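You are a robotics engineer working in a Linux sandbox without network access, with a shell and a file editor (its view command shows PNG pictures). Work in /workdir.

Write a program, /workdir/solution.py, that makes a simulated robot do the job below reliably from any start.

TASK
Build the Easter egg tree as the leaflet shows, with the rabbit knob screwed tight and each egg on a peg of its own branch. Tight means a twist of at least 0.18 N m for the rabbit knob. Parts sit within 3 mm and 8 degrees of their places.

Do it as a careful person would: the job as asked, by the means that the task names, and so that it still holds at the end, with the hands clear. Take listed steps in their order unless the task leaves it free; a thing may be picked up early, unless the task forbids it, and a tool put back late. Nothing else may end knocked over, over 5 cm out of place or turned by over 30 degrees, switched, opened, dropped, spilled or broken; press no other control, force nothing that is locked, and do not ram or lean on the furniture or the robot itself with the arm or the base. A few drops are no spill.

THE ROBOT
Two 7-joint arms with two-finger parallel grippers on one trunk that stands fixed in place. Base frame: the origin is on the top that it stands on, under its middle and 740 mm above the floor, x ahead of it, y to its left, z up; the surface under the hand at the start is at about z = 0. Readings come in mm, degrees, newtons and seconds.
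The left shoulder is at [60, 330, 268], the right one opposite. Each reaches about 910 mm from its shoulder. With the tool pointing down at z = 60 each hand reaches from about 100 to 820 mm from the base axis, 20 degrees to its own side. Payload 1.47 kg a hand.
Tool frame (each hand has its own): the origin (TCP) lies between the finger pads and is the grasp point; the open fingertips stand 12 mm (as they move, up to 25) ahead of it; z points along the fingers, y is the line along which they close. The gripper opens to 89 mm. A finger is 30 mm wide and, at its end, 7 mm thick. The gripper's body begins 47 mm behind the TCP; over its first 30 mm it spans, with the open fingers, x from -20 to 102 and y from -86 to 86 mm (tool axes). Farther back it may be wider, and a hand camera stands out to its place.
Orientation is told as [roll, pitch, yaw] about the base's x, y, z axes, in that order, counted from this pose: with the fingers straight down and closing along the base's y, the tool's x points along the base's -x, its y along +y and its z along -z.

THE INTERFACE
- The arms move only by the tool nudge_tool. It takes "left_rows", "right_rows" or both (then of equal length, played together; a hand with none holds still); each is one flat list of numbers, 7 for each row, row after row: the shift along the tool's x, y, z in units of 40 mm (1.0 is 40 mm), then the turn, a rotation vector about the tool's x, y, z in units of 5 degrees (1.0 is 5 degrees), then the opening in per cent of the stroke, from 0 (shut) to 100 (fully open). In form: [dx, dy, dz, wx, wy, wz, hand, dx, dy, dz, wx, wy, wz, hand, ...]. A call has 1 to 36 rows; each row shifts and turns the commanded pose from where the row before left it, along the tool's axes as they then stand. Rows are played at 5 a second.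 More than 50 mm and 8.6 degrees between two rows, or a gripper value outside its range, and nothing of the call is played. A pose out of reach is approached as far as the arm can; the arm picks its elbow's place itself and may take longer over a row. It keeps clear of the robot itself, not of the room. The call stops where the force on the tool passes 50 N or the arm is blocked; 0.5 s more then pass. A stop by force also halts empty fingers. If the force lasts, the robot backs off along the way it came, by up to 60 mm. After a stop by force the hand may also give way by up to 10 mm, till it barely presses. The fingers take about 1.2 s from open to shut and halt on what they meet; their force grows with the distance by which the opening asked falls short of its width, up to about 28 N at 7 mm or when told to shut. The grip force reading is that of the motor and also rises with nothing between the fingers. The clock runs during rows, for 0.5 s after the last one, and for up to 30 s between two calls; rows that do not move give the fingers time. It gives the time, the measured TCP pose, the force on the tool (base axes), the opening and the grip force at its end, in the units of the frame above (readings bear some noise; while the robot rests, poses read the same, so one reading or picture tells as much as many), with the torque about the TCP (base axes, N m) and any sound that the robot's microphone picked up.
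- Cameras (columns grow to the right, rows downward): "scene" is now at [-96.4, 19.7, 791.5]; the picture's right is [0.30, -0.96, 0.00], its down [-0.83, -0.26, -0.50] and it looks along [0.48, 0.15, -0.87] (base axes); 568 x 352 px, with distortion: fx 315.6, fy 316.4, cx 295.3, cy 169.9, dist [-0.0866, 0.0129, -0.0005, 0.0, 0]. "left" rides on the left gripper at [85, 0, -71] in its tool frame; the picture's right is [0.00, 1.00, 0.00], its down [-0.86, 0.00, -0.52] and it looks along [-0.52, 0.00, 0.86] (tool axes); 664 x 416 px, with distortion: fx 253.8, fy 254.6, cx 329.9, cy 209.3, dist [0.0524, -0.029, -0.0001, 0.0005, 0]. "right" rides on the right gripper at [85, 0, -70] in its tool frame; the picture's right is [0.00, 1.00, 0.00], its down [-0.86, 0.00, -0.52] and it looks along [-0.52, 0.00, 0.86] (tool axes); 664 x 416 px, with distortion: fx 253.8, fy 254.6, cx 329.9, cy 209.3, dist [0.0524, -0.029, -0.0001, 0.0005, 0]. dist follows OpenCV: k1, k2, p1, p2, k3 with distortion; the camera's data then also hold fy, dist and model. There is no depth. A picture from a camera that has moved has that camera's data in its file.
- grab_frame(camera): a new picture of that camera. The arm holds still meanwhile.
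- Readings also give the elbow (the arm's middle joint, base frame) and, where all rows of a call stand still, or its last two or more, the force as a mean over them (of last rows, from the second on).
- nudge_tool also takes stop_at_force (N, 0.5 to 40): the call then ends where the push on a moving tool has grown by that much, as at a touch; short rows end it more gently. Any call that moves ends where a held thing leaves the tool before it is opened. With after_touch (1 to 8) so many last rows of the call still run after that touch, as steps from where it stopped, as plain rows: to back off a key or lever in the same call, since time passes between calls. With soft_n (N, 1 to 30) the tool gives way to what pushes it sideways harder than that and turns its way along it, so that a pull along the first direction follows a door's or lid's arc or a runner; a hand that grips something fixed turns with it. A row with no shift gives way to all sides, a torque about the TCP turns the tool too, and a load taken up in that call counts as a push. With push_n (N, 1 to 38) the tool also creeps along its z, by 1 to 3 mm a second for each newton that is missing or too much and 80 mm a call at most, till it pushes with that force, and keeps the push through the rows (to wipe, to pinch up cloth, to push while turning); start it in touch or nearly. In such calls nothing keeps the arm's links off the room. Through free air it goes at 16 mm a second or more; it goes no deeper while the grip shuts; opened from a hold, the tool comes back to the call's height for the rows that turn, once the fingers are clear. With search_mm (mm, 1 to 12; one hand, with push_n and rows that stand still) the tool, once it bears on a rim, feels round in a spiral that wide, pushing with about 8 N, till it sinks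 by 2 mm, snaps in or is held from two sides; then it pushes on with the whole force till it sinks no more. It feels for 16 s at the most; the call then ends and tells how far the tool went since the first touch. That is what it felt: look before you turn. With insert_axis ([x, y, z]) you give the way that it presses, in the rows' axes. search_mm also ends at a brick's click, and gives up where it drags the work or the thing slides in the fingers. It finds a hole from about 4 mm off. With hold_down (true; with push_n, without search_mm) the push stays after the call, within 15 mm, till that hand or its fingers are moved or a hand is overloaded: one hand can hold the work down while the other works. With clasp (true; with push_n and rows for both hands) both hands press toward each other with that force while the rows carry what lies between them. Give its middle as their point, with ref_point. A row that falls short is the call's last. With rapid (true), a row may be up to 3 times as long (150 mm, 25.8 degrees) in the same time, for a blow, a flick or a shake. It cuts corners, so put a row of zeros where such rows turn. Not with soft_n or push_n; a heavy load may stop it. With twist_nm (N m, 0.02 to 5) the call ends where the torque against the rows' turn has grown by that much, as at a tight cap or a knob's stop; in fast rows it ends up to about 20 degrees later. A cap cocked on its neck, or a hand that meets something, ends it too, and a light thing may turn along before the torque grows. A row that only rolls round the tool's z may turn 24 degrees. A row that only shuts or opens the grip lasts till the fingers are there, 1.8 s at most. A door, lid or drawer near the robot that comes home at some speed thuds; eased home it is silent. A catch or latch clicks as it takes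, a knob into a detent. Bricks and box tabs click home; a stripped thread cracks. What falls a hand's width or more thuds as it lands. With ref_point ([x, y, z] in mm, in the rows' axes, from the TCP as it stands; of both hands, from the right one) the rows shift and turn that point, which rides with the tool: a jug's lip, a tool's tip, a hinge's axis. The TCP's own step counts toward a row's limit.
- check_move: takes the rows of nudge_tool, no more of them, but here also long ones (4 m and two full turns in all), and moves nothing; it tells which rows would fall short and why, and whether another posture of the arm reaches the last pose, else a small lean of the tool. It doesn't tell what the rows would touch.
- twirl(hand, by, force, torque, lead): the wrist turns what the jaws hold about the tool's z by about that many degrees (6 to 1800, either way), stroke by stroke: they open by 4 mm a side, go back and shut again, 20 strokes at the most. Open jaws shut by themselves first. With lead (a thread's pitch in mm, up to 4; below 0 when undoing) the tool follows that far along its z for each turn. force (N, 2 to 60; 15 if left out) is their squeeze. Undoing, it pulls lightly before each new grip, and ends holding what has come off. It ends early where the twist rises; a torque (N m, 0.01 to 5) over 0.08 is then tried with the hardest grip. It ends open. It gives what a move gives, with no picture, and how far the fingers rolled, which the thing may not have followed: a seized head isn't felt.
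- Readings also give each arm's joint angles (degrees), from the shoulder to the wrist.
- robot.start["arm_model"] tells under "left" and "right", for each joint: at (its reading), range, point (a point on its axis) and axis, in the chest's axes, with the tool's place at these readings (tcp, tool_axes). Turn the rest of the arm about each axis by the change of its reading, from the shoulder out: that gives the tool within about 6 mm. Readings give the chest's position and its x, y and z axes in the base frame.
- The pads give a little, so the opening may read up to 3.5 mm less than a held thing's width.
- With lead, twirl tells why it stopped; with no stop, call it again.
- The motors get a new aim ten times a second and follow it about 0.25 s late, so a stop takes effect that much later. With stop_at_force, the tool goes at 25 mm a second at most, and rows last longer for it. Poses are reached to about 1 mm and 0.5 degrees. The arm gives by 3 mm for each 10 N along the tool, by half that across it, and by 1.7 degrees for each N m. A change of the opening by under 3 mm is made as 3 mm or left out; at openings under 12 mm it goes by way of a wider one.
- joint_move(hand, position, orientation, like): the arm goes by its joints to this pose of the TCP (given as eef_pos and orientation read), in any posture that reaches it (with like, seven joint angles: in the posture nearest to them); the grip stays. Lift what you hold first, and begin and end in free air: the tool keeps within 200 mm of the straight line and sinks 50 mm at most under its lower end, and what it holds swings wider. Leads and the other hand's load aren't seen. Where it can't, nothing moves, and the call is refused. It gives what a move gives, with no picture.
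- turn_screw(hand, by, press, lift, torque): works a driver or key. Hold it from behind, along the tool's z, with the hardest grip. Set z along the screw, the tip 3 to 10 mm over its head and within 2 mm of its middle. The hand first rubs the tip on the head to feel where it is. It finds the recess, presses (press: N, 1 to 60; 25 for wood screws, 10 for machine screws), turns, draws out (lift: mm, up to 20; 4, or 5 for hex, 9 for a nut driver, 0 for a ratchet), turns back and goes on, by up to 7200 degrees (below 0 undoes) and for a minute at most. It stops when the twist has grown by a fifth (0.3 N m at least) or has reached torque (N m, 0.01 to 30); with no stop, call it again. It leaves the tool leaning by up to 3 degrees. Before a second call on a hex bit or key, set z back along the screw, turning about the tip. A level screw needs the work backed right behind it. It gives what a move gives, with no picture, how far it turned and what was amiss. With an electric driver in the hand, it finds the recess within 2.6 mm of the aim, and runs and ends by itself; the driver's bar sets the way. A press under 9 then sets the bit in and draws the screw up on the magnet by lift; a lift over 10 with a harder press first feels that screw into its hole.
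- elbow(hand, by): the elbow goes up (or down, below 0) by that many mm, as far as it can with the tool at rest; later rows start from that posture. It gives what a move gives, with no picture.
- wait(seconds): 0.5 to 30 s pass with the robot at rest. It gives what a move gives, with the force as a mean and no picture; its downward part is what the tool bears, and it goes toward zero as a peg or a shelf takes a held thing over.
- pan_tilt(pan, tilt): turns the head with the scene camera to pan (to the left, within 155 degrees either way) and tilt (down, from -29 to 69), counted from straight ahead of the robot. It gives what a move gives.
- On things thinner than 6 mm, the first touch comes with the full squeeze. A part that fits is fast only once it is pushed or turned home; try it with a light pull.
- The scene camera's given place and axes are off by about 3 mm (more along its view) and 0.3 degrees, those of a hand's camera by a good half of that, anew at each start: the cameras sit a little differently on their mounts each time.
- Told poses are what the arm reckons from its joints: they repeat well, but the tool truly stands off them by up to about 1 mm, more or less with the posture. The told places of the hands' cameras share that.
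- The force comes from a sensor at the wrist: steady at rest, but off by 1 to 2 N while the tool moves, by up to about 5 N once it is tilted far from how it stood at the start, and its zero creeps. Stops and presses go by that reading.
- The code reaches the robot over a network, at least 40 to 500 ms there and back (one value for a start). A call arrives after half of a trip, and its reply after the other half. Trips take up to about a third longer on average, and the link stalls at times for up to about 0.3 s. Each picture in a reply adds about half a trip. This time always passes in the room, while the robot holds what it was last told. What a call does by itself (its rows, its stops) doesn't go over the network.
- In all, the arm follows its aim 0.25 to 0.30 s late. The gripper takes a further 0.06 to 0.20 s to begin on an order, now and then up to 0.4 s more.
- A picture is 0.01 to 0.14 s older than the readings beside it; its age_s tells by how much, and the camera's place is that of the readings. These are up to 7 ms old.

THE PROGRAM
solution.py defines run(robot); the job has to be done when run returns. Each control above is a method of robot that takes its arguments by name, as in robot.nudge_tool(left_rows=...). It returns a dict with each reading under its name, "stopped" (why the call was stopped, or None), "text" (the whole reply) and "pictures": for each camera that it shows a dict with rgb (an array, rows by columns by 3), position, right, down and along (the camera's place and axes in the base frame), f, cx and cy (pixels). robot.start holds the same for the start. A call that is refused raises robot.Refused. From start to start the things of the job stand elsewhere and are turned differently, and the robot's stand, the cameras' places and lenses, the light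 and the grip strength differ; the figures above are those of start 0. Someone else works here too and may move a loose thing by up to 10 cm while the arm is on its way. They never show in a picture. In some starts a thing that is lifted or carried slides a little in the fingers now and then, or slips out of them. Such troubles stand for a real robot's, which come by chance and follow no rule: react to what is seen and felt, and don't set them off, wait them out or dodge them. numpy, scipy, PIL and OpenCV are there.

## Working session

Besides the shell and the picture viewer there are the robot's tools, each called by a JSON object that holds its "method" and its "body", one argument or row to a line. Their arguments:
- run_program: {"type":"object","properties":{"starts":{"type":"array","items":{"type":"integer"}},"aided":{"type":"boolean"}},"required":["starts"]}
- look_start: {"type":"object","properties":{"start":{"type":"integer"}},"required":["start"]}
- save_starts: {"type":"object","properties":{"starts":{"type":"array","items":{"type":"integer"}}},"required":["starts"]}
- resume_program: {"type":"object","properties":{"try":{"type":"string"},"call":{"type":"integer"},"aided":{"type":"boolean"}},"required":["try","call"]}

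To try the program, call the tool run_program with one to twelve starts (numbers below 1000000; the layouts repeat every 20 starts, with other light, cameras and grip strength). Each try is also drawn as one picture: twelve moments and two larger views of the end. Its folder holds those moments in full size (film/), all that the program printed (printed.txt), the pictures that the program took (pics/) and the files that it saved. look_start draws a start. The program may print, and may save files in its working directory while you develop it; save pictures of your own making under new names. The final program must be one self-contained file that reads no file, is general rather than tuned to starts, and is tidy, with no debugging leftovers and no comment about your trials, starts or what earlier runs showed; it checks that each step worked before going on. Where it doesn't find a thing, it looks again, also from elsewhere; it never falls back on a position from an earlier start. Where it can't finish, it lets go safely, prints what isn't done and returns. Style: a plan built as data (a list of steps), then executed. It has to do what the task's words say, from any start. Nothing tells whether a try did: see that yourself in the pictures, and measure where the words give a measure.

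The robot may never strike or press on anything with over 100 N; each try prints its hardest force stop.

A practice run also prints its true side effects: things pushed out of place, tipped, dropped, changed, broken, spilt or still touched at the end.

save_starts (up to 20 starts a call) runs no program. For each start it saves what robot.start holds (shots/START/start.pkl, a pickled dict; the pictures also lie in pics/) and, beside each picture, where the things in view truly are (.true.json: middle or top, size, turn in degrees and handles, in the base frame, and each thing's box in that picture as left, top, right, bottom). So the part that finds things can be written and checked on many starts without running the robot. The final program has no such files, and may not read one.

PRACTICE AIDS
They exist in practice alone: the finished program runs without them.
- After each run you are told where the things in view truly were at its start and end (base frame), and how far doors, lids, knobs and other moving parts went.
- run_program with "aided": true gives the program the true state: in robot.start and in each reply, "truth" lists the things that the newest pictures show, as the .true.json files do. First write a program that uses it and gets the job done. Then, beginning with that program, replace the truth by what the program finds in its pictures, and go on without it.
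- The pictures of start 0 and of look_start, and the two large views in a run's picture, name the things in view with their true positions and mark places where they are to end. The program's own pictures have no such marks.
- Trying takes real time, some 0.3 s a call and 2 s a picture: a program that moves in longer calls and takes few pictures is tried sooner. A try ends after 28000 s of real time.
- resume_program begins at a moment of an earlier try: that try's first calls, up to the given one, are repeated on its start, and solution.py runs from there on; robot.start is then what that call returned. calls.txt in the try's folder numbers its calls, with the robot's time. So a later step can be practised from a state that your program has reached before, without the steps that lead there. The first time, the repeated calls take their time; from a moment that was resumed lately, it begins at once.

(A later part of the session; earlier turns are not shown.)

```bash
cd /workdir/dev; cat p90_cell.py p91_job.py
```

```text
# ---------------------------------------------------------------- looking at parts and carrying them

# Where the hands' cameras look from, as (distance, azimuth, roll) about the shoulder, outward counted positive.
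VIEWPOINTS = ((330, 0, 0), (330, -45, 0), (330, 40, 0), (280, -70, 60), (500, 0, 150), (540, -25, 0), (480, 35, 90),
              (560, -40, -70))


def slides(load):
    """Poses to which a held part may have slid between the fingers, the nearest first."""
    steps = itertools.product((0, 3.5, -3.5, 7, -7, 11, -11), (0, 4, -4, 8, 12), (0, 3, -3, 7, -7, 12, -12))
    for x, z, tilt in sorted(steps, key=np.linalg.norm):
        yield pose((x, 0, z), turn((0, tilt, 0))) @ load.pose


def grasp_like(move, T):
    """The tool pose that grasps the part of a move at pose T, turned most nearly as in the move."""
    return min((T @ spun(spin) @ move.grasp for spin in move.thing.shape.spins),
               key=lambda tool: np.linalg.norm(turn_between(tool, move.pick)))


class Workplace:
    """The two hands, what they know of the table, and the handling of single parts."""

    def __init__(self, robot):
        self.robot = robot
        self.hands = [Hand(robot, side) for side in ("left", "right")]
        self.tones = {}
        self.table = self.planner = self.move = None

    def view(self, picture, hand=None):
        view = View(picture)
        if hand:
            view.camera = hand.tool @ hand.mount
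        view.screens = [*MAST_BOXES, *(b for h in self.hands for b in h.screens(own_camera=h is hand))]
        if hand not in self.tones:
            self.tones[hand] = table_tone(view)
        view.table_tone = self.tones[hand]
        return view

    def look(self, hand=None):
        """A new view from a hand's camera, or from the head's."""
        camera = hand.side if hand else "scene"
        return self.view(self.robot.grab_frame(camera=camera)["pictures"][camera], hand)

    def find_table(self):
        """Finds the leaflet, which tells where the table is, and the parts that show without moving an arm."""
        pictures = self.robot.start["pictures"]
        views = [self.view(pictures["scene"]), *(self.view(pictures[hand.side], hand) for hand in self.hands)]
        for pan in (0, 25, -25, 0):
            leaflet = find_leaflet(views)
            if leaflet is not None:
                self.table = Table(leaflet)
                self.planner = Planner(self.table, self.hands)
                for view in views:
                    self.table.observe(view)
                return
            self.robot.pan_tilt(pan=pan, tilt=45)
            views.append(self.look())
        raise Trouble("the leaflet is not in sight")

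    def overview(self):
        """The head's view with both arms out of the way."""
        self.planner.aside = PARKINGS[0]
        for hand in self.hands:
            self.park(hand)
        self.robot.pan_tilt(pan=0, tilt=62)
        return self.look()

    def viewpoints(self, variation):
        """The views of the hands' cameras from one place after another."""
        for (distance, azimuth, roll), hand in itertools.product(VIEWPOINTS, self.hands):
            outward = np.sign(hand.chain.shoulder[1])
            spot = hand.chain.from_polar(distance, outward * (azimuth + variation), SAFE_HEIGHT, outward * roll, 0)
            self.swing_to(hand, spot, hand.chain.plain([spot])[0][0])
            yield self.look(hand)

    def refined(self, thing, view, point, sigma, spins):
        """The pose of a level part of the tree, measured most exactly at one point of it; None if it is not there."""
        loads = [b for hand in self.hands if hand.load for b in moved_boxes(hand.tool, hand.load.boxes)]
        boxes = [*self.table.boxes(but=thing), *loads]
        found = best_fit(fit(view, thing.pose @ spun(spin), thing.shape, sigma, boxes, reach)
                         for spin in spins for reach in (2.5, 10, 20))
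        if found is None:
            return None
        level = spun(heading(found.pose[:3, 0]), thing.pose[:3, 3])
        return shifted(level, (apply(found.pose, point) - apply(level, point)) * (1, 1, 0))

    def measure_tree(self, view):
        found = self.refined(self.table.foot, view, (0, 0, POST_TOP), (5, 5, 0.7, 0.2, 0.2, 4), (0, 8, -8, 16, -16))
        if found is None:
            raise Trouble("the foot is not where it was seen")
        self.table.move_tree(Thing("foot", found))

    def measure_place(self, place, view):
        """Measures the tree, and the branch that a place is on, which has some play on the post."""
        self.measure_tree(view)
        if place.on:
            branch, peg = self.table.carrier(place), (place.end * peg_reach(place.on), 0, PEG_TOP)
            found = self.refined(branch, view, peg, (1.5, 1.5, 0.7, 0.5, 0.5, 2), (0, 2, -2, 4, -4))
            if found is not None:
                branch.pose = found

    def measure_load(self, hand, view):
        """Finds out how the part sits between the fingers; tells whether it could."""
        own, boxes = view.seen_from(hand.tool), moved_boxes(inverse(hand.tool), self.table.boxes())
        fits = (fit(own, T, hand.load.shape, (3, 0.5, 1.5, 0.5, 1.5, 0.5), boxes) for T in slides(hand.load))
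        weighed = (f._replace(support=f.support - 0.012 * separation(f.pose, hand.load.pose)) for f in fits)
        found = best_fit(weighed, 0.42)
        if found:
            hand.load.pose = found.pose
        return found is not None

    def drive(self, hand, goal):
        """Takes a hand and its load to a pose by a clear way."""
        path = self.planner.way(hand, goal)
        if path is None:
            raise Trouble(f"there is no clear way for the {hand.side} hand")
        hand.travel(path)

    def withdraw(self, hand):
        """Draws a hand straight up till it is clear of the parts, or as far as it gets."""
        with contextlib.suppress(Trouble):
            for _ in range(8):
                if self.planner.parts().gaps(rising(hand.tool, 30), hand.boxes()).min() > 15:
                    return
                hand.lift(30)

    def rise(self, hand):
        """Takes a hand up to where it can swing round freely, by the first way that it can keep to."""
        ways = self.planner.ways_up(hand)
        while hand.tool[2, 3] < SAFE_HEIGHT - 55:
            path = next(ways, None)
            if path is None:
                raise Trouble(f"the {hand.side} hand cannot get up")
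            with contextlib.suppress(Trouble):
                hand.travel(path)

    def park(self, hand):
        park, posture = parking(hand.chain, self.planner.aside)
        if np.abs(hand.joints - posture).max() > 5:
            self.rise(hand)
            hand.swing(park, posture)

    def swing_to(self, hand, gate, posture):
        for other in self.hands:
            if other is not hand:
                self.park(other)
        self.rise(hand)
        hand.swing(gate, posture)

    def approach(self, move):
        """Brings the hand over the part of a move, wide open if there is room; gives its height above the grasp."""
        hand, rise = move.hand, pick_rise(move.thing, move.pick)
        self.move, self.planner.aside = move, move.aside
        self.swing_to(hand, move.gate, move.posture)
        hand.grip = move.thing.shape.width + FINGER_ROOM
        self.drive(hand, shifted(move.pick, rise * Z))
        first_stretch = rising(shifted(hand.aim, -20 * Z), 20)
        if self.planner.obstacles(hand).gaps(first_stretch, finger_boxes(FULL_OPENING)).min() > 12:
            hand.set_grip(FULL_OPENING)
        return rise

    def close_in(self, hand, part, tool, rise):
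        """Lowers the fingers to both sides of a part."""
        hand.grip = part.shape.width + FINGER_ROOM
        if self.planner.obstacles(but=part).gaps(rising(tool, rise), hand_boxes(hand.grip)).min() < 1:
            raise Trouble(f"there is no room to take the {part.kind}")
        hand.go(shifted(tool, rise * Z), shifted(tool, (rise - 20) * Z), stride=12)
        if hand.feel([(tool, 5), (tool, 5)], 5):
            raise Trouble(f"the hand touched something beside the {part.kind}")

    def reach(self, move):
        """Goes to the part, looks at it closely and lowers the fingers round it; gives it, the grasp and its depth."""
        hand, thing = move.hand, move.thing
        rise = self.approach(move)
        shown = self.table.observe(self.look(hand), thing.middle, 220)
        part = next((t for t in shown if t.kind == thing.kind and np.linalg.norm(t.middle - thing.middle) < 18), None)
        if part is None:
            self.table.forget(thing)
            raise Trouble(f"the {thing.kind} is not where it was seen")
        tool = grasp_like(move, part.pose)
        if np.linalg.norm(turn_between(tool, move.pick)) > 20:
            raise Trouble(f"the {thing.kind} lies otherwise than it seemed")
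        self.close_in(hand, part, tool, rise)
        return part, tool, rise

    def pick(self, move):
        hand, (part, tool, rise) = move.hand, self.reach(move)
        hand.set_grip(0)
        if abs(hand.opening - part.shape.width + 1.5) > 4.5:
            hand.set_grip(part.shape.width + FINGER_ROOM)
            raise Trouble(f"the fingers did not close on the {part.kind}")
        self.table.loose.remove(part)
        hand.load = Thing(part.kind, inverse(hand.tool) @ tool @ inverse(move.grasp))
        hand.load.pose[1, 3] = 0
        hand.lift(rise)

    def set_down(self, hand, place):
        """Sets the load down on the table, with the tool near a pose."""
        target = place @ hand.load.pose
        self.drive(hand, shifted(place, SET_DOWN_RISE * Z))
        known = self.measure_load(hand, self.look(hand))
        seat = hand.holding_at(target)
        legs = [(45, 5), (5, 4 if known else 2), (-2, 1.2)]
        hand.feel([(shifted(seat, height * Z), stride) for height, stride in legs], 2.5)
        part = hand.let_go()
        part.pose = target
        self.table.loose.append(part)
        hand.lift(SET_DOWN_RISE + 15)

    def roll_back(self, move):
        """Tips a toppled branch toward its underside, and looks how it has come to lie."""
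        hand, (part, tool, rise) = move.hand, self.reach(move)
        hand.feel([(shifted(tool, by), 3) for by in sweep(part)], 4)
        self.table.loose.remove(part)
        hand.lift(rise)
        self.table.observe(self.look(hand))

    def shift(self, move):
        if move.thing.toppled:
            self.roll_back(move)
        else:
            self.pick(move)
            self.set_down(move.hand, move.place)

    def shift_foot(self, move):
        """Takes the foot by its post and sets it down a little way off."""
        hand, foot, rise = move.hand, move.thing, self.approach(move)
        self.measure_tree(self.look(hand))
        tool, place = (grasp_like(move, T) for T in (foot.pose, move.place @ inverse(move.grasp)))
        self.close_in(hand, foot, tool, rise)
        hand.set_grip(0)
        try:
            hand.go(shifted(tool, 8 * Z), shifted(place, 8 * Z), stride=4)
            hand.feel([(shifted(place, -2 * Z), 1.2)], 5)
        finally:
            self.table.move_tree(Thing("foot", spun(heading(hand.tool[:3, 1]) - 90, hand.tool[:3, 3] * (1, 1, 0))))
            hand.set_grip(foot.shape.width + FINGER_ROOM)
        hand.lift(rise)
        self.measure_tree(self.look(hand))

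    def set_aside(self, hand):
        place = self.planner.way_down(hand)
        if place is None:
            raise Trouble(f"there is no place to set the {hand.load.kind} down")
        self.set_down(hand, place)

    def lower(self, hand):
        """Takes the load straight down till it touches something, and lets go."""
        hand.feel([(shifted(hand.aim, -hand.aim[2, 3] * Z), 2.5)], 3)
        self.table.loose.append(hand.let_go())

    def fetch(self, kind, target, rise):
        """Gets a part into a hand and `rise` above a target pose, first moving it on the table if need be."""
        for _ in range(4):
            parts = [thing for thing in self.table.loose if thing.kind == kind]
            if not parts:
                raise Trouble(f"no {kind} is in sight")
            moves = [self.planner.best_move(t, fitting_grasps(kind), [target], rise) for t in parts if t.upright]
            move = min(filter(None, moves), key=lambda m: m.cost, default=None)
            if move:
                self.pick(move)
                self.drive(move.hand, shifted(move.place, rise * Z))
                return move.hand
            shifts = itertools.chain((self.planner.shift_move(t, target, rise) for t in parts),
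                                     map(self.planner.shift_move, [*self.table.neighbours(parts), *parts]))
            move = next(filter(None, shifts), None)
            if move is None:
                break
            self.shift(move)
        raise Trouble(f"no hand can take the {kind} to its place")


# ---------------------------------------------------------------- the job

# A step that is not `needed` is left out if it does not succeed.
Step = namedtuple("Step", "action place needed", defaults=(None, True))

PLAN = [
    Step("survey"),
    Step("site_foot", needed=False),
    Step("make_room", needed=False),
    Step("put_on", Place("longest branch", 40)),
    Step("put_on", Place("bead", 54)),
    Step("put_on", Place("long branch", 88, turn=90)),
    Step("put_on", Place("bead", 102)),
    Step("put_on", Place("short branch", 136)),
    Step("put_on", Place("bead", 150)),
    Step("put_on", Place("shortest branch", 184, turn=90)),
    Step("screw_on", Place("rabbit knob", BRANCH_THICKNESS, on="shortest branch")),
    *(Step("put_on", Place(colour + " egg", BRANCH_THICKNESS, on=branch, end=end))
      for colour, branch in zip(EGG_COLOURS, BRANCH_LENGTHS) for end in (1, -1)),
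    Step("inspect"),
]

MOST_SETBACKS, MOST_SHIFTS, MOST_CATCHES = 8, 6, 12
# For each family of parts: the force at which it counts as stopped, and how high above its place it may then be.
SEATINGS = {"branch": (6, 4.0), "bead": (6, 4.0), "egg": (3, 4.0), "knob": (3, 7.0)}
CHAMFERS, LONG_LEVER = 5.0, 50.0
# A part that is held on the tool's axis is aimed a little away from the hand's camera.
AIM_TRIM = (-0.5, 0, 0)
# The knob is wound on till it is snug, and then tightened under a push that keeps the foot from turning along.
SNUG, TIGHT, STEADYING_PUSH = 0.07, 0.27, 7
STROKE, MOST_STROKES, THREAD_LENGTH = 140, 22, 4 * 360


Catch = namedtuple("Catch", "offset depth push")


def likeliest_offset(catches):
    """Where a hole most likely slips over its tip, judging by where it has caught, how deep, and with what push.

    Both are chamfered: the better the aim, the deeper the part gets, and it is pushed toward the right place.
    """
    spots = np.array(list(itertools.product(np.linspace(-4, 4, 33), np.linspace(-4, 4, 33), [0])))
    offsets, depths, pushes = map(np.array, zip(*catches))
    ways = spots[:, None] - offsets
    distances = np.linalg.norm(ways, axis=-1)
    misses = depths - np.maximum(CHAMFERS - distances, 0)
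    misses -= misses.sum(1, keepdims=True) / (len(catches) + 0.5)
    odds = 2 * (unit(ways) * np.tanh(pushes)).sum(-1) - 2 * np.exp(-2 * distances ** 2) - np.log1p(2 * misses ** 2)
    return spots[np.argmax(odds.sum(1) - np.linalg.norm(spots, axis=1) / 2)]


def describe(step):
    return " ".join([step.action.replace("_", " "), *([step.place.kind] if step.place else [])])


class Builder(Workplace):
    """Carries out a plan; each action is the method of that name."""

    def __init__(self, robot, plan):
        super().__init__(robot)
        self.plan, self.done = plan, set()
        self.surveys = self.wound = 0

    def open_places(self):
        return [step.place for step in self.plan if step.place and step.place not in self.table.built]

    def missing(self):
        """Whether a part that is still needed has not been found."""
        needed = Counter(place.kind for place in self.open_places())
        return bool(needed - Counter(thing.kind for thing in self.table.loose)) or self.table.foot is None

    def in_place(self, place, view):
        """How well a view shows a part at its place, as a Sighting."""
        part = self.table.built.get(place) or Thing(place.kind, self.table.target(place))
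        boxes = self.table.boxes(but=part)
        found = best_fit(fit(view, shifted(part.pose, height * Z), part.shape, (0.8, 0.8, 3, 0.5, 0.5, 2), boxes)
                         for height in (0, 3, 6)) or Fit(part.pose, 0.0, 0)
        return Sighting(Thing(part.kind, found.pose), found.support, *colour_match(view, found.pose, part.shape, boxes))

    def confirm(self, place, view):
        """Takes a part off the list of built ones if a view shows its place empty."""
        seen = self.in_place(place, view)
        if seen.share > 0.4 and seen.colour < 0.2 and (place.end or not seen.support):
            del self.table.built[place]
            self.done = {step for step in self.done if step.place != place}
            raise Trouble(f"the {place.kind} is not at its place")

    def line_up(self, hand, place, aside):
        """Measures the held part and its place from one picture and takes the part to just above the tip.

        Gives the tool's pose with the part seated.
        """
        view, tip = self.look(hand), tip_height(place)
        self.measure_place(place, view)
        if not self.measure_load(hand, view):
            raise Trouble(f"the {place.kind} cannot be made out between the fingers")
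        seat = hand.holding_at(self.table.target(place))
        if abs(hand.load.pose[0, 3]) < 10:
            seat = shifted(seat, apply(spun(facing_of(seat)), AIM_TRIM))
        boxes = hand_boxes(hand.load.shape.width + FINGER_ROOM)
        if self.planner.obstacles(hand).gaps(rising(seat, tip), boxes).min() < -1:
            raise Trouble(f"the {place.kind} has slid too far between the fingers")
        hand.go(shifted(seat, aside + (tip + HOVER - 4) * Z), stride=8)
        hand.feel([(shifted(seat, aside + (tip + 5) * Z), 4)] * 2, 4)
        return seat

    def slide_down(self, hand, seat, mouth, force):
        """Lowers the part, slowly at the mouth of its hole; gives the height at which it stops and the push on it."""
        legs = [(mouth + 2, 3), (max(mouth - 7, 4), 0.8), (4, 5), (-0.5, 1.1)]
        free, height = hand.force, hand.tool[2, 3] - seat[2, 3]
        hand.feel([(shifted(seat, h * Z), stride) for h, stride in legs if h < height], force)
        return hand.tool[2, 3] - seat[2, 3], (hand.force - free) * (1, 1, 0)

    def bring_home(self, place):
        """Fetches a part, lowers it onto its post or peg and lets go; gives the hand and where it held the part.

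        A part that catches on the tip is tried a little aside; one that binds farther down gives way to the push.
        A branch that is held far from its hole tilts each time, so it is pressed less and measured anew sooner.
        """
        hover, mouth = tip_height(place) + HOVER, mouth_height(place)
        hand = self.fetch(place.kind, self.table.target(place), hover)
        force, seated = SEATINGS[hand.load.shape.family]
        force, patience = (3, 2) if abs(hand.load.pose[0, 3]) > LONG_LEVER else (force, 6)
        aside, catches = np.zeros(3), []
        for _ in range(MOST_CATCHES // patience):
            seat = self.line_up(hand, place, aside)
            for _ in range(patience):
                height, push = self.slide_down(hand, shifted(seat, aside), mouth, force)
                if height < seated:
                    self.table.add(place)
                    return hand, hand.let_go().pose
                offset = (hand.tool - seat)[:3, 3] * (1, 1, 0)
                if mouth - height > CHAMFERS + 2:
                    aside = offset + unit(push) * min(1.2, np.linalg.norm(push))
                else:
                    catches.append(Catch(offset, mouth - height, push))
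                    aside = likeliest_offset(catches)
                hand.go(shifted(hand.aim, 3 * Z), shifted(seat, aside + (height + 4) * Z), stride=3)
            hand.go(shifted(seat, hover * Z), stride=15)
        raise Trouble(f"the {place.kind} does not go down to its place")

    def leave(self, hand, place):
        """Draws the open hand up and checks that the part stays."""
        hand.lift(tip_height(place) + HOVER + 15)
        self.confirm(place, self.look(hand))

    def return_to(self, place):
        """Lowers a hand round a part that stands on the tree; gives the hand and the part's pose."""
        part = self.table.built[place]
        move = self.planner.best_move(part, fitting_grasps(part.kind), [part.pose], HOVER)
        if move is None:
            raise Trouble(f"no hand can reach the {part.kind}")
        rise = self.approach(move)
        view = self.look(move.hand)
        self.measure_place(place, view)
        part.pose = self.table.target(place)
        self.confirm(place, view)
        offset = part.pose[:3, 3] - (move.pick @ inverse(move.grasp))[:3, 3]
        self.close_in(move.hand, part, shifted(move.pick, offset + 3 * Z), rise)
        return move.hand, part.pose

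    def wind(self, hand, axis, height):
        """Turns the knob stroke by stroke, with the wrist in the middle of its range; tells whether it became tight."""
        ready = hand.chain.from_polar(*hand.chain.polar(axis)[:2], height, STROKE / 2, 0)
        for _ in range(MOST_STROKES):
            hand.go(ready)
            self.wound += STROKE
            if hand.twirl(STROKE, SNUG):
                hand.go(ready)
                if hand.twist(STROKE, TIGHT, STEADYING_PUSH):
                    return True
        return False

    # ---- the actions

    def survey(self, _=None):
        """Looks from one place after another until all parts are found."""
        if self.table is None:
            self.find_table()
        self.table.observe(self.overview())
        views, self.surveys = self.viewpoints((0, 12, -12)[self.surveys % 3]), self.surveys + 1
        while self.missing() and (view := next(views, None)):
            self.table.observe(view)
        if self.missing():
            self.table.ghosts.clear()
        if self.table.foot is None:
            raise Trouble("the foot is not in sight")

    def site_foot(self, _):
        move = self.planner.foot_move()
        if move:
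            self.shift_foot(move)

    def make_room(self, _):
        for _ in range(MOST_SHIFTS):
            move = next(filter(None, map(self.planner.shift_move, self.planner.in_the_way(self.open_places()))), None)
            if move is None:
                return
            self.shift(move)

    def put_on(self, place):
        if place not in self.table.built:
            hand, _ = self.bring_home(place)
            self.leave(hand, place)

    def screw_on(self, place):
        if place in self.table.built:
            hand, axis = self.return_to(place)
        else:
            (hand, axis), self.wound = self.bring_home(place), 0
        tight = self.wind(hand, axis, (self.table.target(place) @ fitting_grasps(place.kind)[0].pose)[2, 3] + 3)
        self.leave(hand, place)
        if not tight or self.wound < THREAD_LENGTH:
            raise Trouble(f"the {place.kind} does not go tight on its seat")

    def inspect(self, _):
        view = self.overview()
        for place in [place for place in self.table.built if place.end]:
            self.confirm(place, view)

    # ---- getting through the plan

    def recover(self, step):
        """Gets the hand free and empty after a setback, and looks at everything anew."""
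        if self.move:
            hand, place = self.move.hand, step.place
            self.withdraw(hand)
            view = self.look(hand)
            if place and place not in self.table.built and not hand.load:
                seen = self.in_place(place, view)
                if seen.share > 0.4 and seen.support > 0.6 and seen.contrast > 0.4:
                    self.table.add(place)
            self.table.observe(view)
            if hand.load:
                self.set_aside(hand)
            self.planner.failed.append(self.move)
            self.move = None
        self.survey()

    def carry_out(self):
        """Takes the steps in their order, each again after a setback; gives those that are not done."""
        setbacks, upset = Counter(), False
        while (to_do := [step for step in self.plan if step not in self.done]) and setbacks[to_do[0]] <= MOST_SETBACKS:
            step = to_do[0]
            try:
                if upset:
                    self.recover(step)
                else:
                    if step.needed or setbacks[step] < MOST_SETBACKS / 2:
                        getattr(self, step.action)(step.place)
                        print("Done:", describe(step))
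                    self.done.add(step)
                    self.move = None
                upset = False
            except Trouble as trouble:
                print(f"Setback in step '{describe(step)}': {trouble}")
                setbacks[step] += 1
                upset = True
        return to_do

    def stand_back(self):
        """Sets down what is still held, straight down if there is no better way, and takes the hands away."""
        for hand, action in itertools.product(self.hands if self.table else (), ("set_aside", "lower", "park")):
            try:
                if action == "park" or hand.load:
                    self.withdraw(hand)
                    getattr(self, action)(hand)
            except Trouble as trouble:
                print("While standing back:", trouble)


def run(robot):
    builder = Builder(robot, PLAN)
    not_done = builder.carry_out()
    if not_done:
        builder.stand_back()
        print("Not done:", "; ".join(describe(step) for step in not_done))
```

```bash
cd /workdir/dev; cat p8_plan.py
```

```text
# ---------------------------------------------------------------- choosing grasps and ways

Grasp = namedtuple("Grasp", "pose cost")
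Approach = namedtuple("Approach", "cost tool roll")
Move = namedtuple("Move", "cost hand thing grasp pick place rise aside gate posture", defaults=(None, None))

SAFE_HEIGHT = 360.0
SET_DOWN_RISE, HOVER = 60.0, 22.0
ROOMY, CRAMPED = 24.0, 7.0
HANDY = (290.0, 540.0)
SWIVELS = (0, 40, -40)
PARKINGS = (60, 135, 100)
SIDE_STEPS = [np.zeros(3),
              *(apply(spun(direction), (far, 0, far / 3)) for far in (30, 80) for direction in range(0, 360, 45))]
TREE_ROOM, SITE_ROOM = 200.0, 80.0
# Where the hand is while it sets an egg on one of the outermost pegs, in the foot's frame.
OVER_PEGS = np.array([(115, 0, 136), (-115, 0, 136), (0, 94, 184), (0, -94, 184)])


def grasp(shape, height, bite, lean=0.0, offset=0.0, cost=0.0):
    """A grasp in the part's frame, with the fingertips `bite` past a point at that height and offset."""
    return Grasp(tool_pose((offset, 0, height), 0, lean) @ pose((0, 0, bite - fingertip(shape.width))), cost)


def fitting_grasps(kind):
    """The grasps by which a part can be put on the tree, the best first."""
    shape = SHAPES[kind]
    if shape.family == "branch":
        offsets = [x for x in (0, 20, 42, 58, 76, 88) if x < BRANCH_LENGTHS[kind] / 2 - 18]
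        return [grasp(shape, 7, 4.5, offset=x, cost=x / 30) for x in offsets]
    if shape.family == "bead":
        return [grasp(shape, 18, 9), grasp(shape, 21, 8, 41, cost=2)]
    if shape.family == "egg":
        return [grasp(shape, 20, 8, lean, cost=abs(lean) / 8) for lean in (0, 10, -12, 20, -25, 30, 38, -38)]
    return [grasp(shape, 13, 8)]


def handling_grasps(thing, stand_up):
    """The grasps by which a part can be moved on the table, or stood up if it lies on its side."""
    shape = thing.shape
    if shape.family == "branch":
        offsets = [x for x in (0, 25, -25, 50, -50, 80, -80) if abs(x) < BRANCH_LENGTHS[thing.kind] / 2 - 18]
        return [grasp(shape, 7 + abs(lean) / 6, 4.5 - abs(lean) / 15, lean, x, abs(x) / 30 + abs(lean) / 8)
                for x in offsets for lean in (0, -25, 25, -40, 40)]
    if thing.upright:
        return [grasp(shape, max(shape.middle, 17), 6, lean, cost=abs(lean) / 10)
                for lean in (0, -15, 15, -30, 30, -45, -58)]
    if stand_up:
        return [grasp(shape, max(shape.middle, 18), 3, lean, cost=cost)
                for lean, cost in ((-55, 0), (-60, 0.5), (35, 1), (-65, 1.5), (30, 2))]
    offsets = (0,) if shape.family == "egg" else (0, 12, -9)
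    return [grasp(shape, shape.middle + along, 6, lean, cost=abs(abs(lean) - 90) / 10 + abs(along) / 4)
            for lean in (90, -90, 70, -70, 110, -110, 45, -135) for along in offsets]


def straddles(branch):
    """The grasps that put the open fingers to both sides of a toppled branch."""
    poses = [(tool_pose(apply(branch.pose, (x, 0, 7)), heading(branch.pose[:3, 0]) + spin), abs(x) / 30)
             for x in (0, 25, -25, 50, -50) if abs(x) < peg_reach(branch.kind) - 22 for spin in (0, 180)]
    tips = pose((0, 0, 1 - fingertip(branch.shape.width + FINGER_ROOM)))
    return [Grasp(inverse(branch.pose) @ T @ tips, cost) for T, cost in poses]


def sweep(branch):
    """The shifts by which straddling fingers tip a toppled branch back; they rise, lest it slide."""
    forward = -unit(branch.pose[:3, 2] * (1, 1, 0))
    return [far * forward + up * Z for far, up in ((8, 0), (30, 12), (44, 12))]


def crowding(gaps):
    """The cost of the gaps between the hand's boxes and other things."""
    return np.inf if gaps.min() < 2 else float((np.maximum(14 - gaps, 0) ** 2).sum() / 60)


def rising(T, rise, stride=14):
    return [shifted(T, Z * h) for h in np.linspace(0, rise, 2 + int(rise / stride))]


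def column(T, step):
    """Poses that lead a step aside from T, and then straight up above everything."""
    return [shifted(T, step / 2), *rising(shifted(T, step), max(SAFE_HEIGHT - 30 - T[2, 3], 0), 22)]


def pick_rise(thing, tool):
    """How far above its grasp the hand waits, so that the fingertips are well over the part."""
    top = (thing.balls[:, 2] + thing.balls[:, 3]).max()
    return max(top, 36) + 36 - apply(tool, (0, 0, fingertip(thing.shape.width)))[2]


def varied(moves):
    """The moves in their order, leaving out those whose pick or place has come up twice already."""
    uses = Counter()
    for move in moves:
        ends = [id(move.pick), id(move.place)]
        if max(uses[end] for end in ends) < 2:
            uses.update(ends)
            yield move


def blind_spots(tool, middle, rise, boxes):
    """How many of two spots are hidden from a waiting hand's camera: one at a part's place, one `rise` above it."""
    eye = apply(tool, CAMERA_PLACE) + rise * Z
    toward = unit((eye - middle) * (1, 1, 0))
    return crosses(middle + np.array([12 * toward - 6 * Z, 20 * toward + (rise - 6) * Z]), eye, boxes).sum()


@functools.cache
def parking(chain, aside):
    """The pose and the posture in which an arm waits, turned outward by that angle."""
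    park = chain.from_polar(430, aside * np.sign(chain.shoulder[1]), SAFE_HEIGHT + 30, 0, 0)
    return park, chain.plain([park])[0][0]


class Planner:
    """Finds out which hand can take a part where, and by which way.

    The idle arm waits turned `aside`; `failed` moves count against their like.
    """

    def __init__(self, table, hands):
        self.table, self.hands = table, hands
        self.aside, self.failed = PARKINGS[0], []

    def obstacles(self, hand=None, but=None):
        """All that is in the way of a hand; with no hand given, only what stands still."""
        balls = [thing.balls for thing in self.table.things(but)] + [h.chain.column_balls() for h in self.hands]
        if hand:
            other = next(h for h in self.hands if h is not hand)
            park, posture = parking(other.chain, self.aside)
            balls += [other.chain.resting_balls(posture), moved_balls(park, HAND_BALLS)]
        return Obstacles(balls, [*self.table.fixtures, *MAST_BOXES, box((-200, -45, 390), (-10, 45, 850))])

    def parts(self):
        """The obstacles that the robot does not keep clear of by itself."""
        return Obstacles([thing.balls for thing in self.table.things()], self.table.fixtures)

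    def doubt(self, hand, tool):
        return sum(3 for move in self.failed for T in (move.pick, move.place) if move.hand is hand
                   and np.linalg.norm(T[:3, 3] - tool[:3, 3]) < 15 and np.linalg.norm(turn_between(T, tool)) < 25)

    def approaches(self, thing, poses, hold, rise=None):
        """For each hand, the tool poses by which it can come straight down on a part at one of these poses."""
        shape, still, screens = thing.shape, self.obstacles(but=thing), self.table.boxes(but=thing)
        boxes, tools, waiting, costs = hand_boxes(shape.width + FINGER_ROOM), [], [], []
        for T, spin in itertools.product(poses, shape.spins):
            tool, middle = T @ spun(spin) @ hold, apply(T, (0, 0, shape.middle))
            if abs(tool[2, 1]) < 0.1 and tool[2, 2] < -0.35:
                height = rise or pick_rise(thing, tool)
                cost = crowding(still.gaps(rising(tool, height), boxes))
                if cost < np.inf:
                    tools.append(tool)
                    waiting.append(shifted(tool, height * Z))
                    costs.append(cost + 3 * blind_spots(tool, middle, height, screens)
                                 + np.linalg.norm(middle - thing.middle) / 400)
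        result = {hand: [] for hand in self.hands}
        for hand in self.hands if tools else ():
            strain = self.strain(hand, [*tools, *waiting], self.obstacles(hand, thing)).reshape(2, -1).max(0)
            result[hand] = sorted((Approach(costs[k] + strain[k] + self.doubt(hand, tools[k]), tools[k],
                                            hand.chain.polar(tools[k])[3])
                                   for k in np.flatnonzero(strain < np.inf)), key=lambda a: a.cost)
        return result

    @staticmethod
    def strain(hand, tools, obstacles):
        """For each tool pose, the cost of the arm's coming near its stops or near other things."""
        least = np.full(len(tools), np.inf)
        for swivel in SWIVELS:
            todo = np.flatnonzero(least > 3)
            if todo.size:
                postures, reached = hand.chain.plain(np.array(tools)[todo], swivel)
                slack, gap = hand.chain.slack(postures), obstacles.arm_gap(hand.chain, postures)
                cost = (np.maximum(25 - slack, 0) + np.maximum(25 - gap, 0)) / 8 + np.abs(postures[:, 6]) / 400
                cost[~reached | (slack < 0) | (gap < 0)] = np.inf
                least[todo] = np.minimum(least[todo], cost + abs(swivel) / 30)
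        return least

    @staticmethod
    def way_out(T, boxes, obstacles):
        """The pose beside T from which the hand has the most room to go straight up, that room, and if it will do."""
        enough = min(ROOMY, obstacles.gaps([T], boxes).min())
        best, most = T, -np.inf
        for step in SIDE_STEPS:
            room = min(enough, obstacles.gaps(column(T, step), boxes).min())
            if room > most + 2:
                best, most = shifted(T, step), room
                if most > enough - 2:
                    break
        return best, most, most > np.clip(enough - 2, 1, CRAMPED)

    def paths(self, hand, start, goal, boxes, obstacles, choosy=False):
        """Clear paths between two poses: the lowest, the lowest at a handy distance from the shoulder, a high one."""
        chain = hand.chain
        ends, rooms, will_do = zip(*(self.way_out(T, boxes, obstacles) for T in (start, goal)))
        if choosy and not all(will_do):
            return
        levels = range(int(min(start[2, 3], goal[2, 3])), 420, 45)
        for span, heights in (((0, 1000), levels), (HANDY, levels), (HANDY, [SAFE_HEIGHT])):
            for level in heights:
                over = [chain.from_polar(np.clip(distance, *span), azimuth, max(height, level), roll, lean)
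                        for distance, azimuth, height, roll, lean in map(chain.polar, ends)]
                waypoints = [start, ends[0], *over, ends[1], goal]
                if obstacles.gaps(chain.path(waypoints, 18), boxes).min() >= min(rooms) - 4:
                    yield chain.path(waypoints, 36 if min(rooms) > 15 else 24)
                    break

    @staticmethod
    def route(hand, joints, paths, obstacles):
        """The first of the paths that the arm can follow with its links clear, and its last posture; or None."""
        for path in paths:
            postures = hand.chain.follow(joints, path)
            if postures is not None and obstacles.arm_gap(hand.chain, postures).min() > 0:
                return path, postures[-1]
        return None

    def way(self, hand, goal):
        """A path on which a hand can take its load from where it is to a pose, or None."""
        around = self.obstacles(hand)
        found = self.route(hand, hand.joints, self.paths(hand, hand.aim, goal, hand.boxes(), around), around)
        return found and found[0]

    def gate(self, hand, T):
        """A roomy pose high over T, or more toward the front, from which the hand comes down to it."""
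        distance, azimuth, _, roll, _ = hand.chain.polar(T)
        around, boxes = self.obstacles(hand), hand_boxes(FULL_OPENING)
        for share in (1, 0.9, 0.8, 0.7, 0.6):
            gate = hand.chain.from_polar(np.clip(distance, *HANDY), share * azimuth, SAFE_HEIGHT, roll, 0)
            if around.gaps([gate], boxes).min() > 25:
                break
        return gate

    def ways_up(self, hand):
        """Paths that take a hand up, each from where it then is: the planned way, else a step aside and straight up."""
        if path := self.way(hand, self.gate(hand, hand.tool)):
            yield path
        around, boxes = self.obstacles(hand), hand.boxes()
        for step in sorted(SIDE_STEPS, key=lambda s: -around.gaps(column(hand.aim, s), boxes).min() // 5):
            if not step.any() or self.parts().gaps(column(hand.aim, step), boxes).min() > 2:
                yield hand.chain.path([hand.aim, *column(hand.aim, step)], 22)

    def rehearse(self, move):
        """Goes through a whole move in thought; gives it with the posture to begin in, or None."""
        hand, chain, shape = move.hand, move.hand.chain, move.thing.shape
        around = self.obstacles(hand, move.thing)
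        over_pick = shifted(move.pick, Z * pick_rise(move.thing, move.pick))
        over_place = shifted(move.place, Z * move.rise)
        loaded = [*hand_boxes(shape.width), *moved_boxes(inverse(move.grasp), shape.boxes)]
        gate = self.gate(hand, over_pick)
        legs = [self.paths(hand, gate, over_pick, hand_boxes(shape.width + FINGER_ROOM), self.obstacles(hand), True),
                [chain.path([over_pick, move.pick, over_pick])],
                self.paths(hand, over_pick, over_place, loaded, around, True),
                [chain.path([over_place, move.place, over_place])]]
        for swivel, *attempt in zip(SWIVELS, *(itertools.tee(leg, len(SWIVELS)) for leg in legs)):
            (posture,), (reached,) = chain.plain([gate], swivel)
            way = reached and (None, posture)
            for paths in attempt:
                way = way and self.route(hand, way[1], paths, around)
            if way:
                return move._replace(gate=gate, posture=posture)
        return None

    def best_move(self, thing, grasps, targets, rise):
        """The easiest move that takes a part to one of the target poses, coming down on it from `rise` above."""
        best, before = None, self.aside
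        spots = np.array([T[:2, 3] for T in (thing.pose, *targets[:1])])
        by_a_shoulder = cdist(spots, [hand.chain.shoulder[:2] for hand in self.hands]).min() < 270
        for self.aside in PARKINGS if by_a_shoulder else PARKINGS[:1]:
            best = self.better_move(best, thing, grasps, targets, rise)
        self.aside = before
        return best

    def better_move(self, best, thing, grasps, targets, rise):
        """A move that is easier than the best so far, or else that one."""
        for hold in sorted(grasps, key=lambda g: g.cost):
            if best and best.cost < hold.cost + np.linalg.norm(best.place[:3, 3] - thing.middle) / 400 + 1.5:
                break
            picks = self.approaches(thing, [thing.pose], hold.pose)
            places = self.approaches(thing, targets if any(picks.values()) else [], hold.pose, rise)
            for hand in sorted(self.hands, key=lambda h: sum(a.cost for a in picks[h][:1] + places[h][:1])):
                moves = [Move(hold.cost + a.cost + b.cost + abs(a.roll - b.roll) / 200, hand, thing, hold.pose,
                              a.tool, b.tool, rise, self.aside) for a in picks[hand] for b in places[hand]]
                moves = sorted((m for m in moves if not best or m.cost < best.cost - 0.3), key=lambda m: m.cost)
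                best = next(filter(None, map(self.rehearse, itertools.islice(varied(moves), 8))), best)
        return best

    def free_spots(self, thing):
        """Roomy places on the table, the handiest first."""
        grid = np.array([(x, y, 0.0) for x in range(130, 520, 25) for y in range(-560, 561, 25)])
        around = self.obstacles(but=thing)
        room = np.minimum((cdist(grid[:, :2], around.balls[:, :2]) - around.balls[:, 3]).min(1),
                          np.minimum(box_gaps(grid + 20 * Z, around.boxes).min(0), self.table.inset(grid) - 40))
        room[np.linalg.norm(grid - self.table.foot.pose[:3, 3], axis=1) < TREE_ROOM] = 0
        reach = np.array([np.linalg.norm(grid[:, :2] - hand.chain.shoulder[:2], axis=1) for hand in self.hands])
        merit = (np.minimum(room, 110) - np.maximum(np.abs(reach - 420) - 150, 0).sum(0) / 5
                 - np.linalg.norm(grid - thing.middle, axis=1) / 25)
        spots = []
        for k in np.argsort(-merit):
            if room[k] > 35 and all(np.linalg.norm(grid[k] - spot) > 70 for spot in spots):
                spots.append(grid[k])
        return spots[:8]

    def resting_poses(self, thing, upright):
        """Poses in which a part could be set down on the table."""
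        shape, around = thing.shape, self.obstacles(but=thing)
        if upright:
            turns = range(0, 180, 20) if shape.family == "branch" else (0,)
            poses = [spun(degrees, spot) for spot in self.free_spots(thing) for degrees in turns]
        else:
            poses = [lying(shape, spot, degrees) for spot in self.free_spots(thing) for degrees in range(0, 360, 30)]
        return [T for T in poses if around.gaps([shifted(T, 12 * Z)], shape.boxes).min() > 12]

    def way_down(self, hand):
        """A tool pose, with a clear way to it, in which the hand's load rests on the table; or None.

        If the load has slid, the fingertips may have to meet the table a little before it does.
        """
        part, roll = Thing(hand.load.kind, hand.tool @ hand.load.pose), hand.chain.polar(hand.tool)[3]
        for spare, upright in itertools.product((0, 12), (True, False) if part.shape.spins is ALL_ROUND else (True,)):
            poses = [shifted(T, spare * Z) for T in self.resting_poses(part, upright)]
            places = self.approaches(part, poses, inverse(hand.load.pose), SET_DOWN_RISE)[hand]
            for place in sorted(places, key=lambda a: a.cost + abs(a.roll - roll) / 100)[:10]:
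                if self.way(hand, shifted(place.tool, (SET_DOWN_RISE - spare) * Z)):
                    return shifted(place.tool, -spare * Z)
        return None

    def shift_move(self, thing, target=None, rise=None, depth=2):
        """A move on the table that stands a part up if it can; with a target, one after which it can get there."""
        if thing.toppled:
            return self.best_move(thing, straddles(thing), [shifted(thing.pose, sweep(thing)[-1])], SET_DOWN_RISE)
        for stand_up in (True,) if thing.upright else (True, False)[:depth]:
            poses = self.resting_poses(thing, stand_up)
            for _ in range(4):
                move = self.best_move(thing, handling_grasps(thing, stand_up), poses, SET_DOWN_RISE)
                if move is None:
                    break
                if target is None or self.leads_on(move, target, rise):
                    return move
                poses = [T for T in poses if flat_distance(T, move.place @ inverse(move.grasp)) > 5]
        return None

    def leads_on(self, move, target, rise):
        thing, before = move.thing, move.thing.pose
        thing.pose = move.place @ inverse(move.grasp)
        onward = (self.best_move(thing, fitting_grasps(thing.kind), [target], rise) if thing.upright
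                  else self.shift_move(thing, target, rise, 1))
        thing.pose = before
        return onward is not None

    def hemmed_in(self, thing, place):
        """Whether a part lies so near the tree that it cannot be taken from there to its place with ease."""
        if np.linalg.norm((thing.middle - self.table.foot.middle)[:2]) > TREE_ROOM - 20:
            return False
        move = thing.upright and self.best_move(thing, fitting_grasps(thing.kind), [self.table.target(place)],
                                                tip_height(place) + HOVER)
        return not move or move.cost > 9

    def in_the_way(self, places):
        """The loose parts that will be hemmed in by the tree when their turn comes."""
        later = copy.copy(self.table)
        later.built = dict(later.built)
        for k, place in enumerate(places):
            later.loose = [thing for thing in later.loose if any(thing.kind == p.kind for p in places[k:])]
            yield from (thing for thing in later.loose
                        if thing.kind == place.kind and Planner(later, self.hands).hemmed_in(thing, place))
            later.add(place)

    def site_room(self, T):
        """The room for the hand over the outermost pegs, were the foot at this pose."""
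        spots, columns = apply(T, OVER_PEGS), np.concatenate([hand.chain.column_balls() for hand in self.hands])
        return min((cdist(spots, columns[:, :3]) - columns[:, 3]).min(),
                   box_gaps(spots, [*self.table.fixtures, *MAST_BOXES]).min())

    def foot_move(self):
        """A short move that takes the foot away from a cramped site; None if there is no need or no way."""
        foot = self.table.foot
        if self.site_room(foot.pose) > SITE_ROOM:
            return None
        around = self.obstacles(but=foot)
        steps = itertools.product((0, 12, -12, 24, -24), (20, 42), range(0, 360, 30))
        ways = ([shifted(foot.pose @ spun(share * degrees), apply(spun(direction), (share * far, 0, 12)))
                 for share in (0.5, 1)] for degrees, far, direction in steps)
        sites = [shifted(way[-1], -12 * Z) for way in ways if around.gaps(way, foot.shape.boxes).min() > 8]
        site = max([foot.pose, *sites], key=self.site_room)
        return self.best_move(foot, [grasp(foot.shape, POST_TOP - 16, 10)], [site], HOVER)
```

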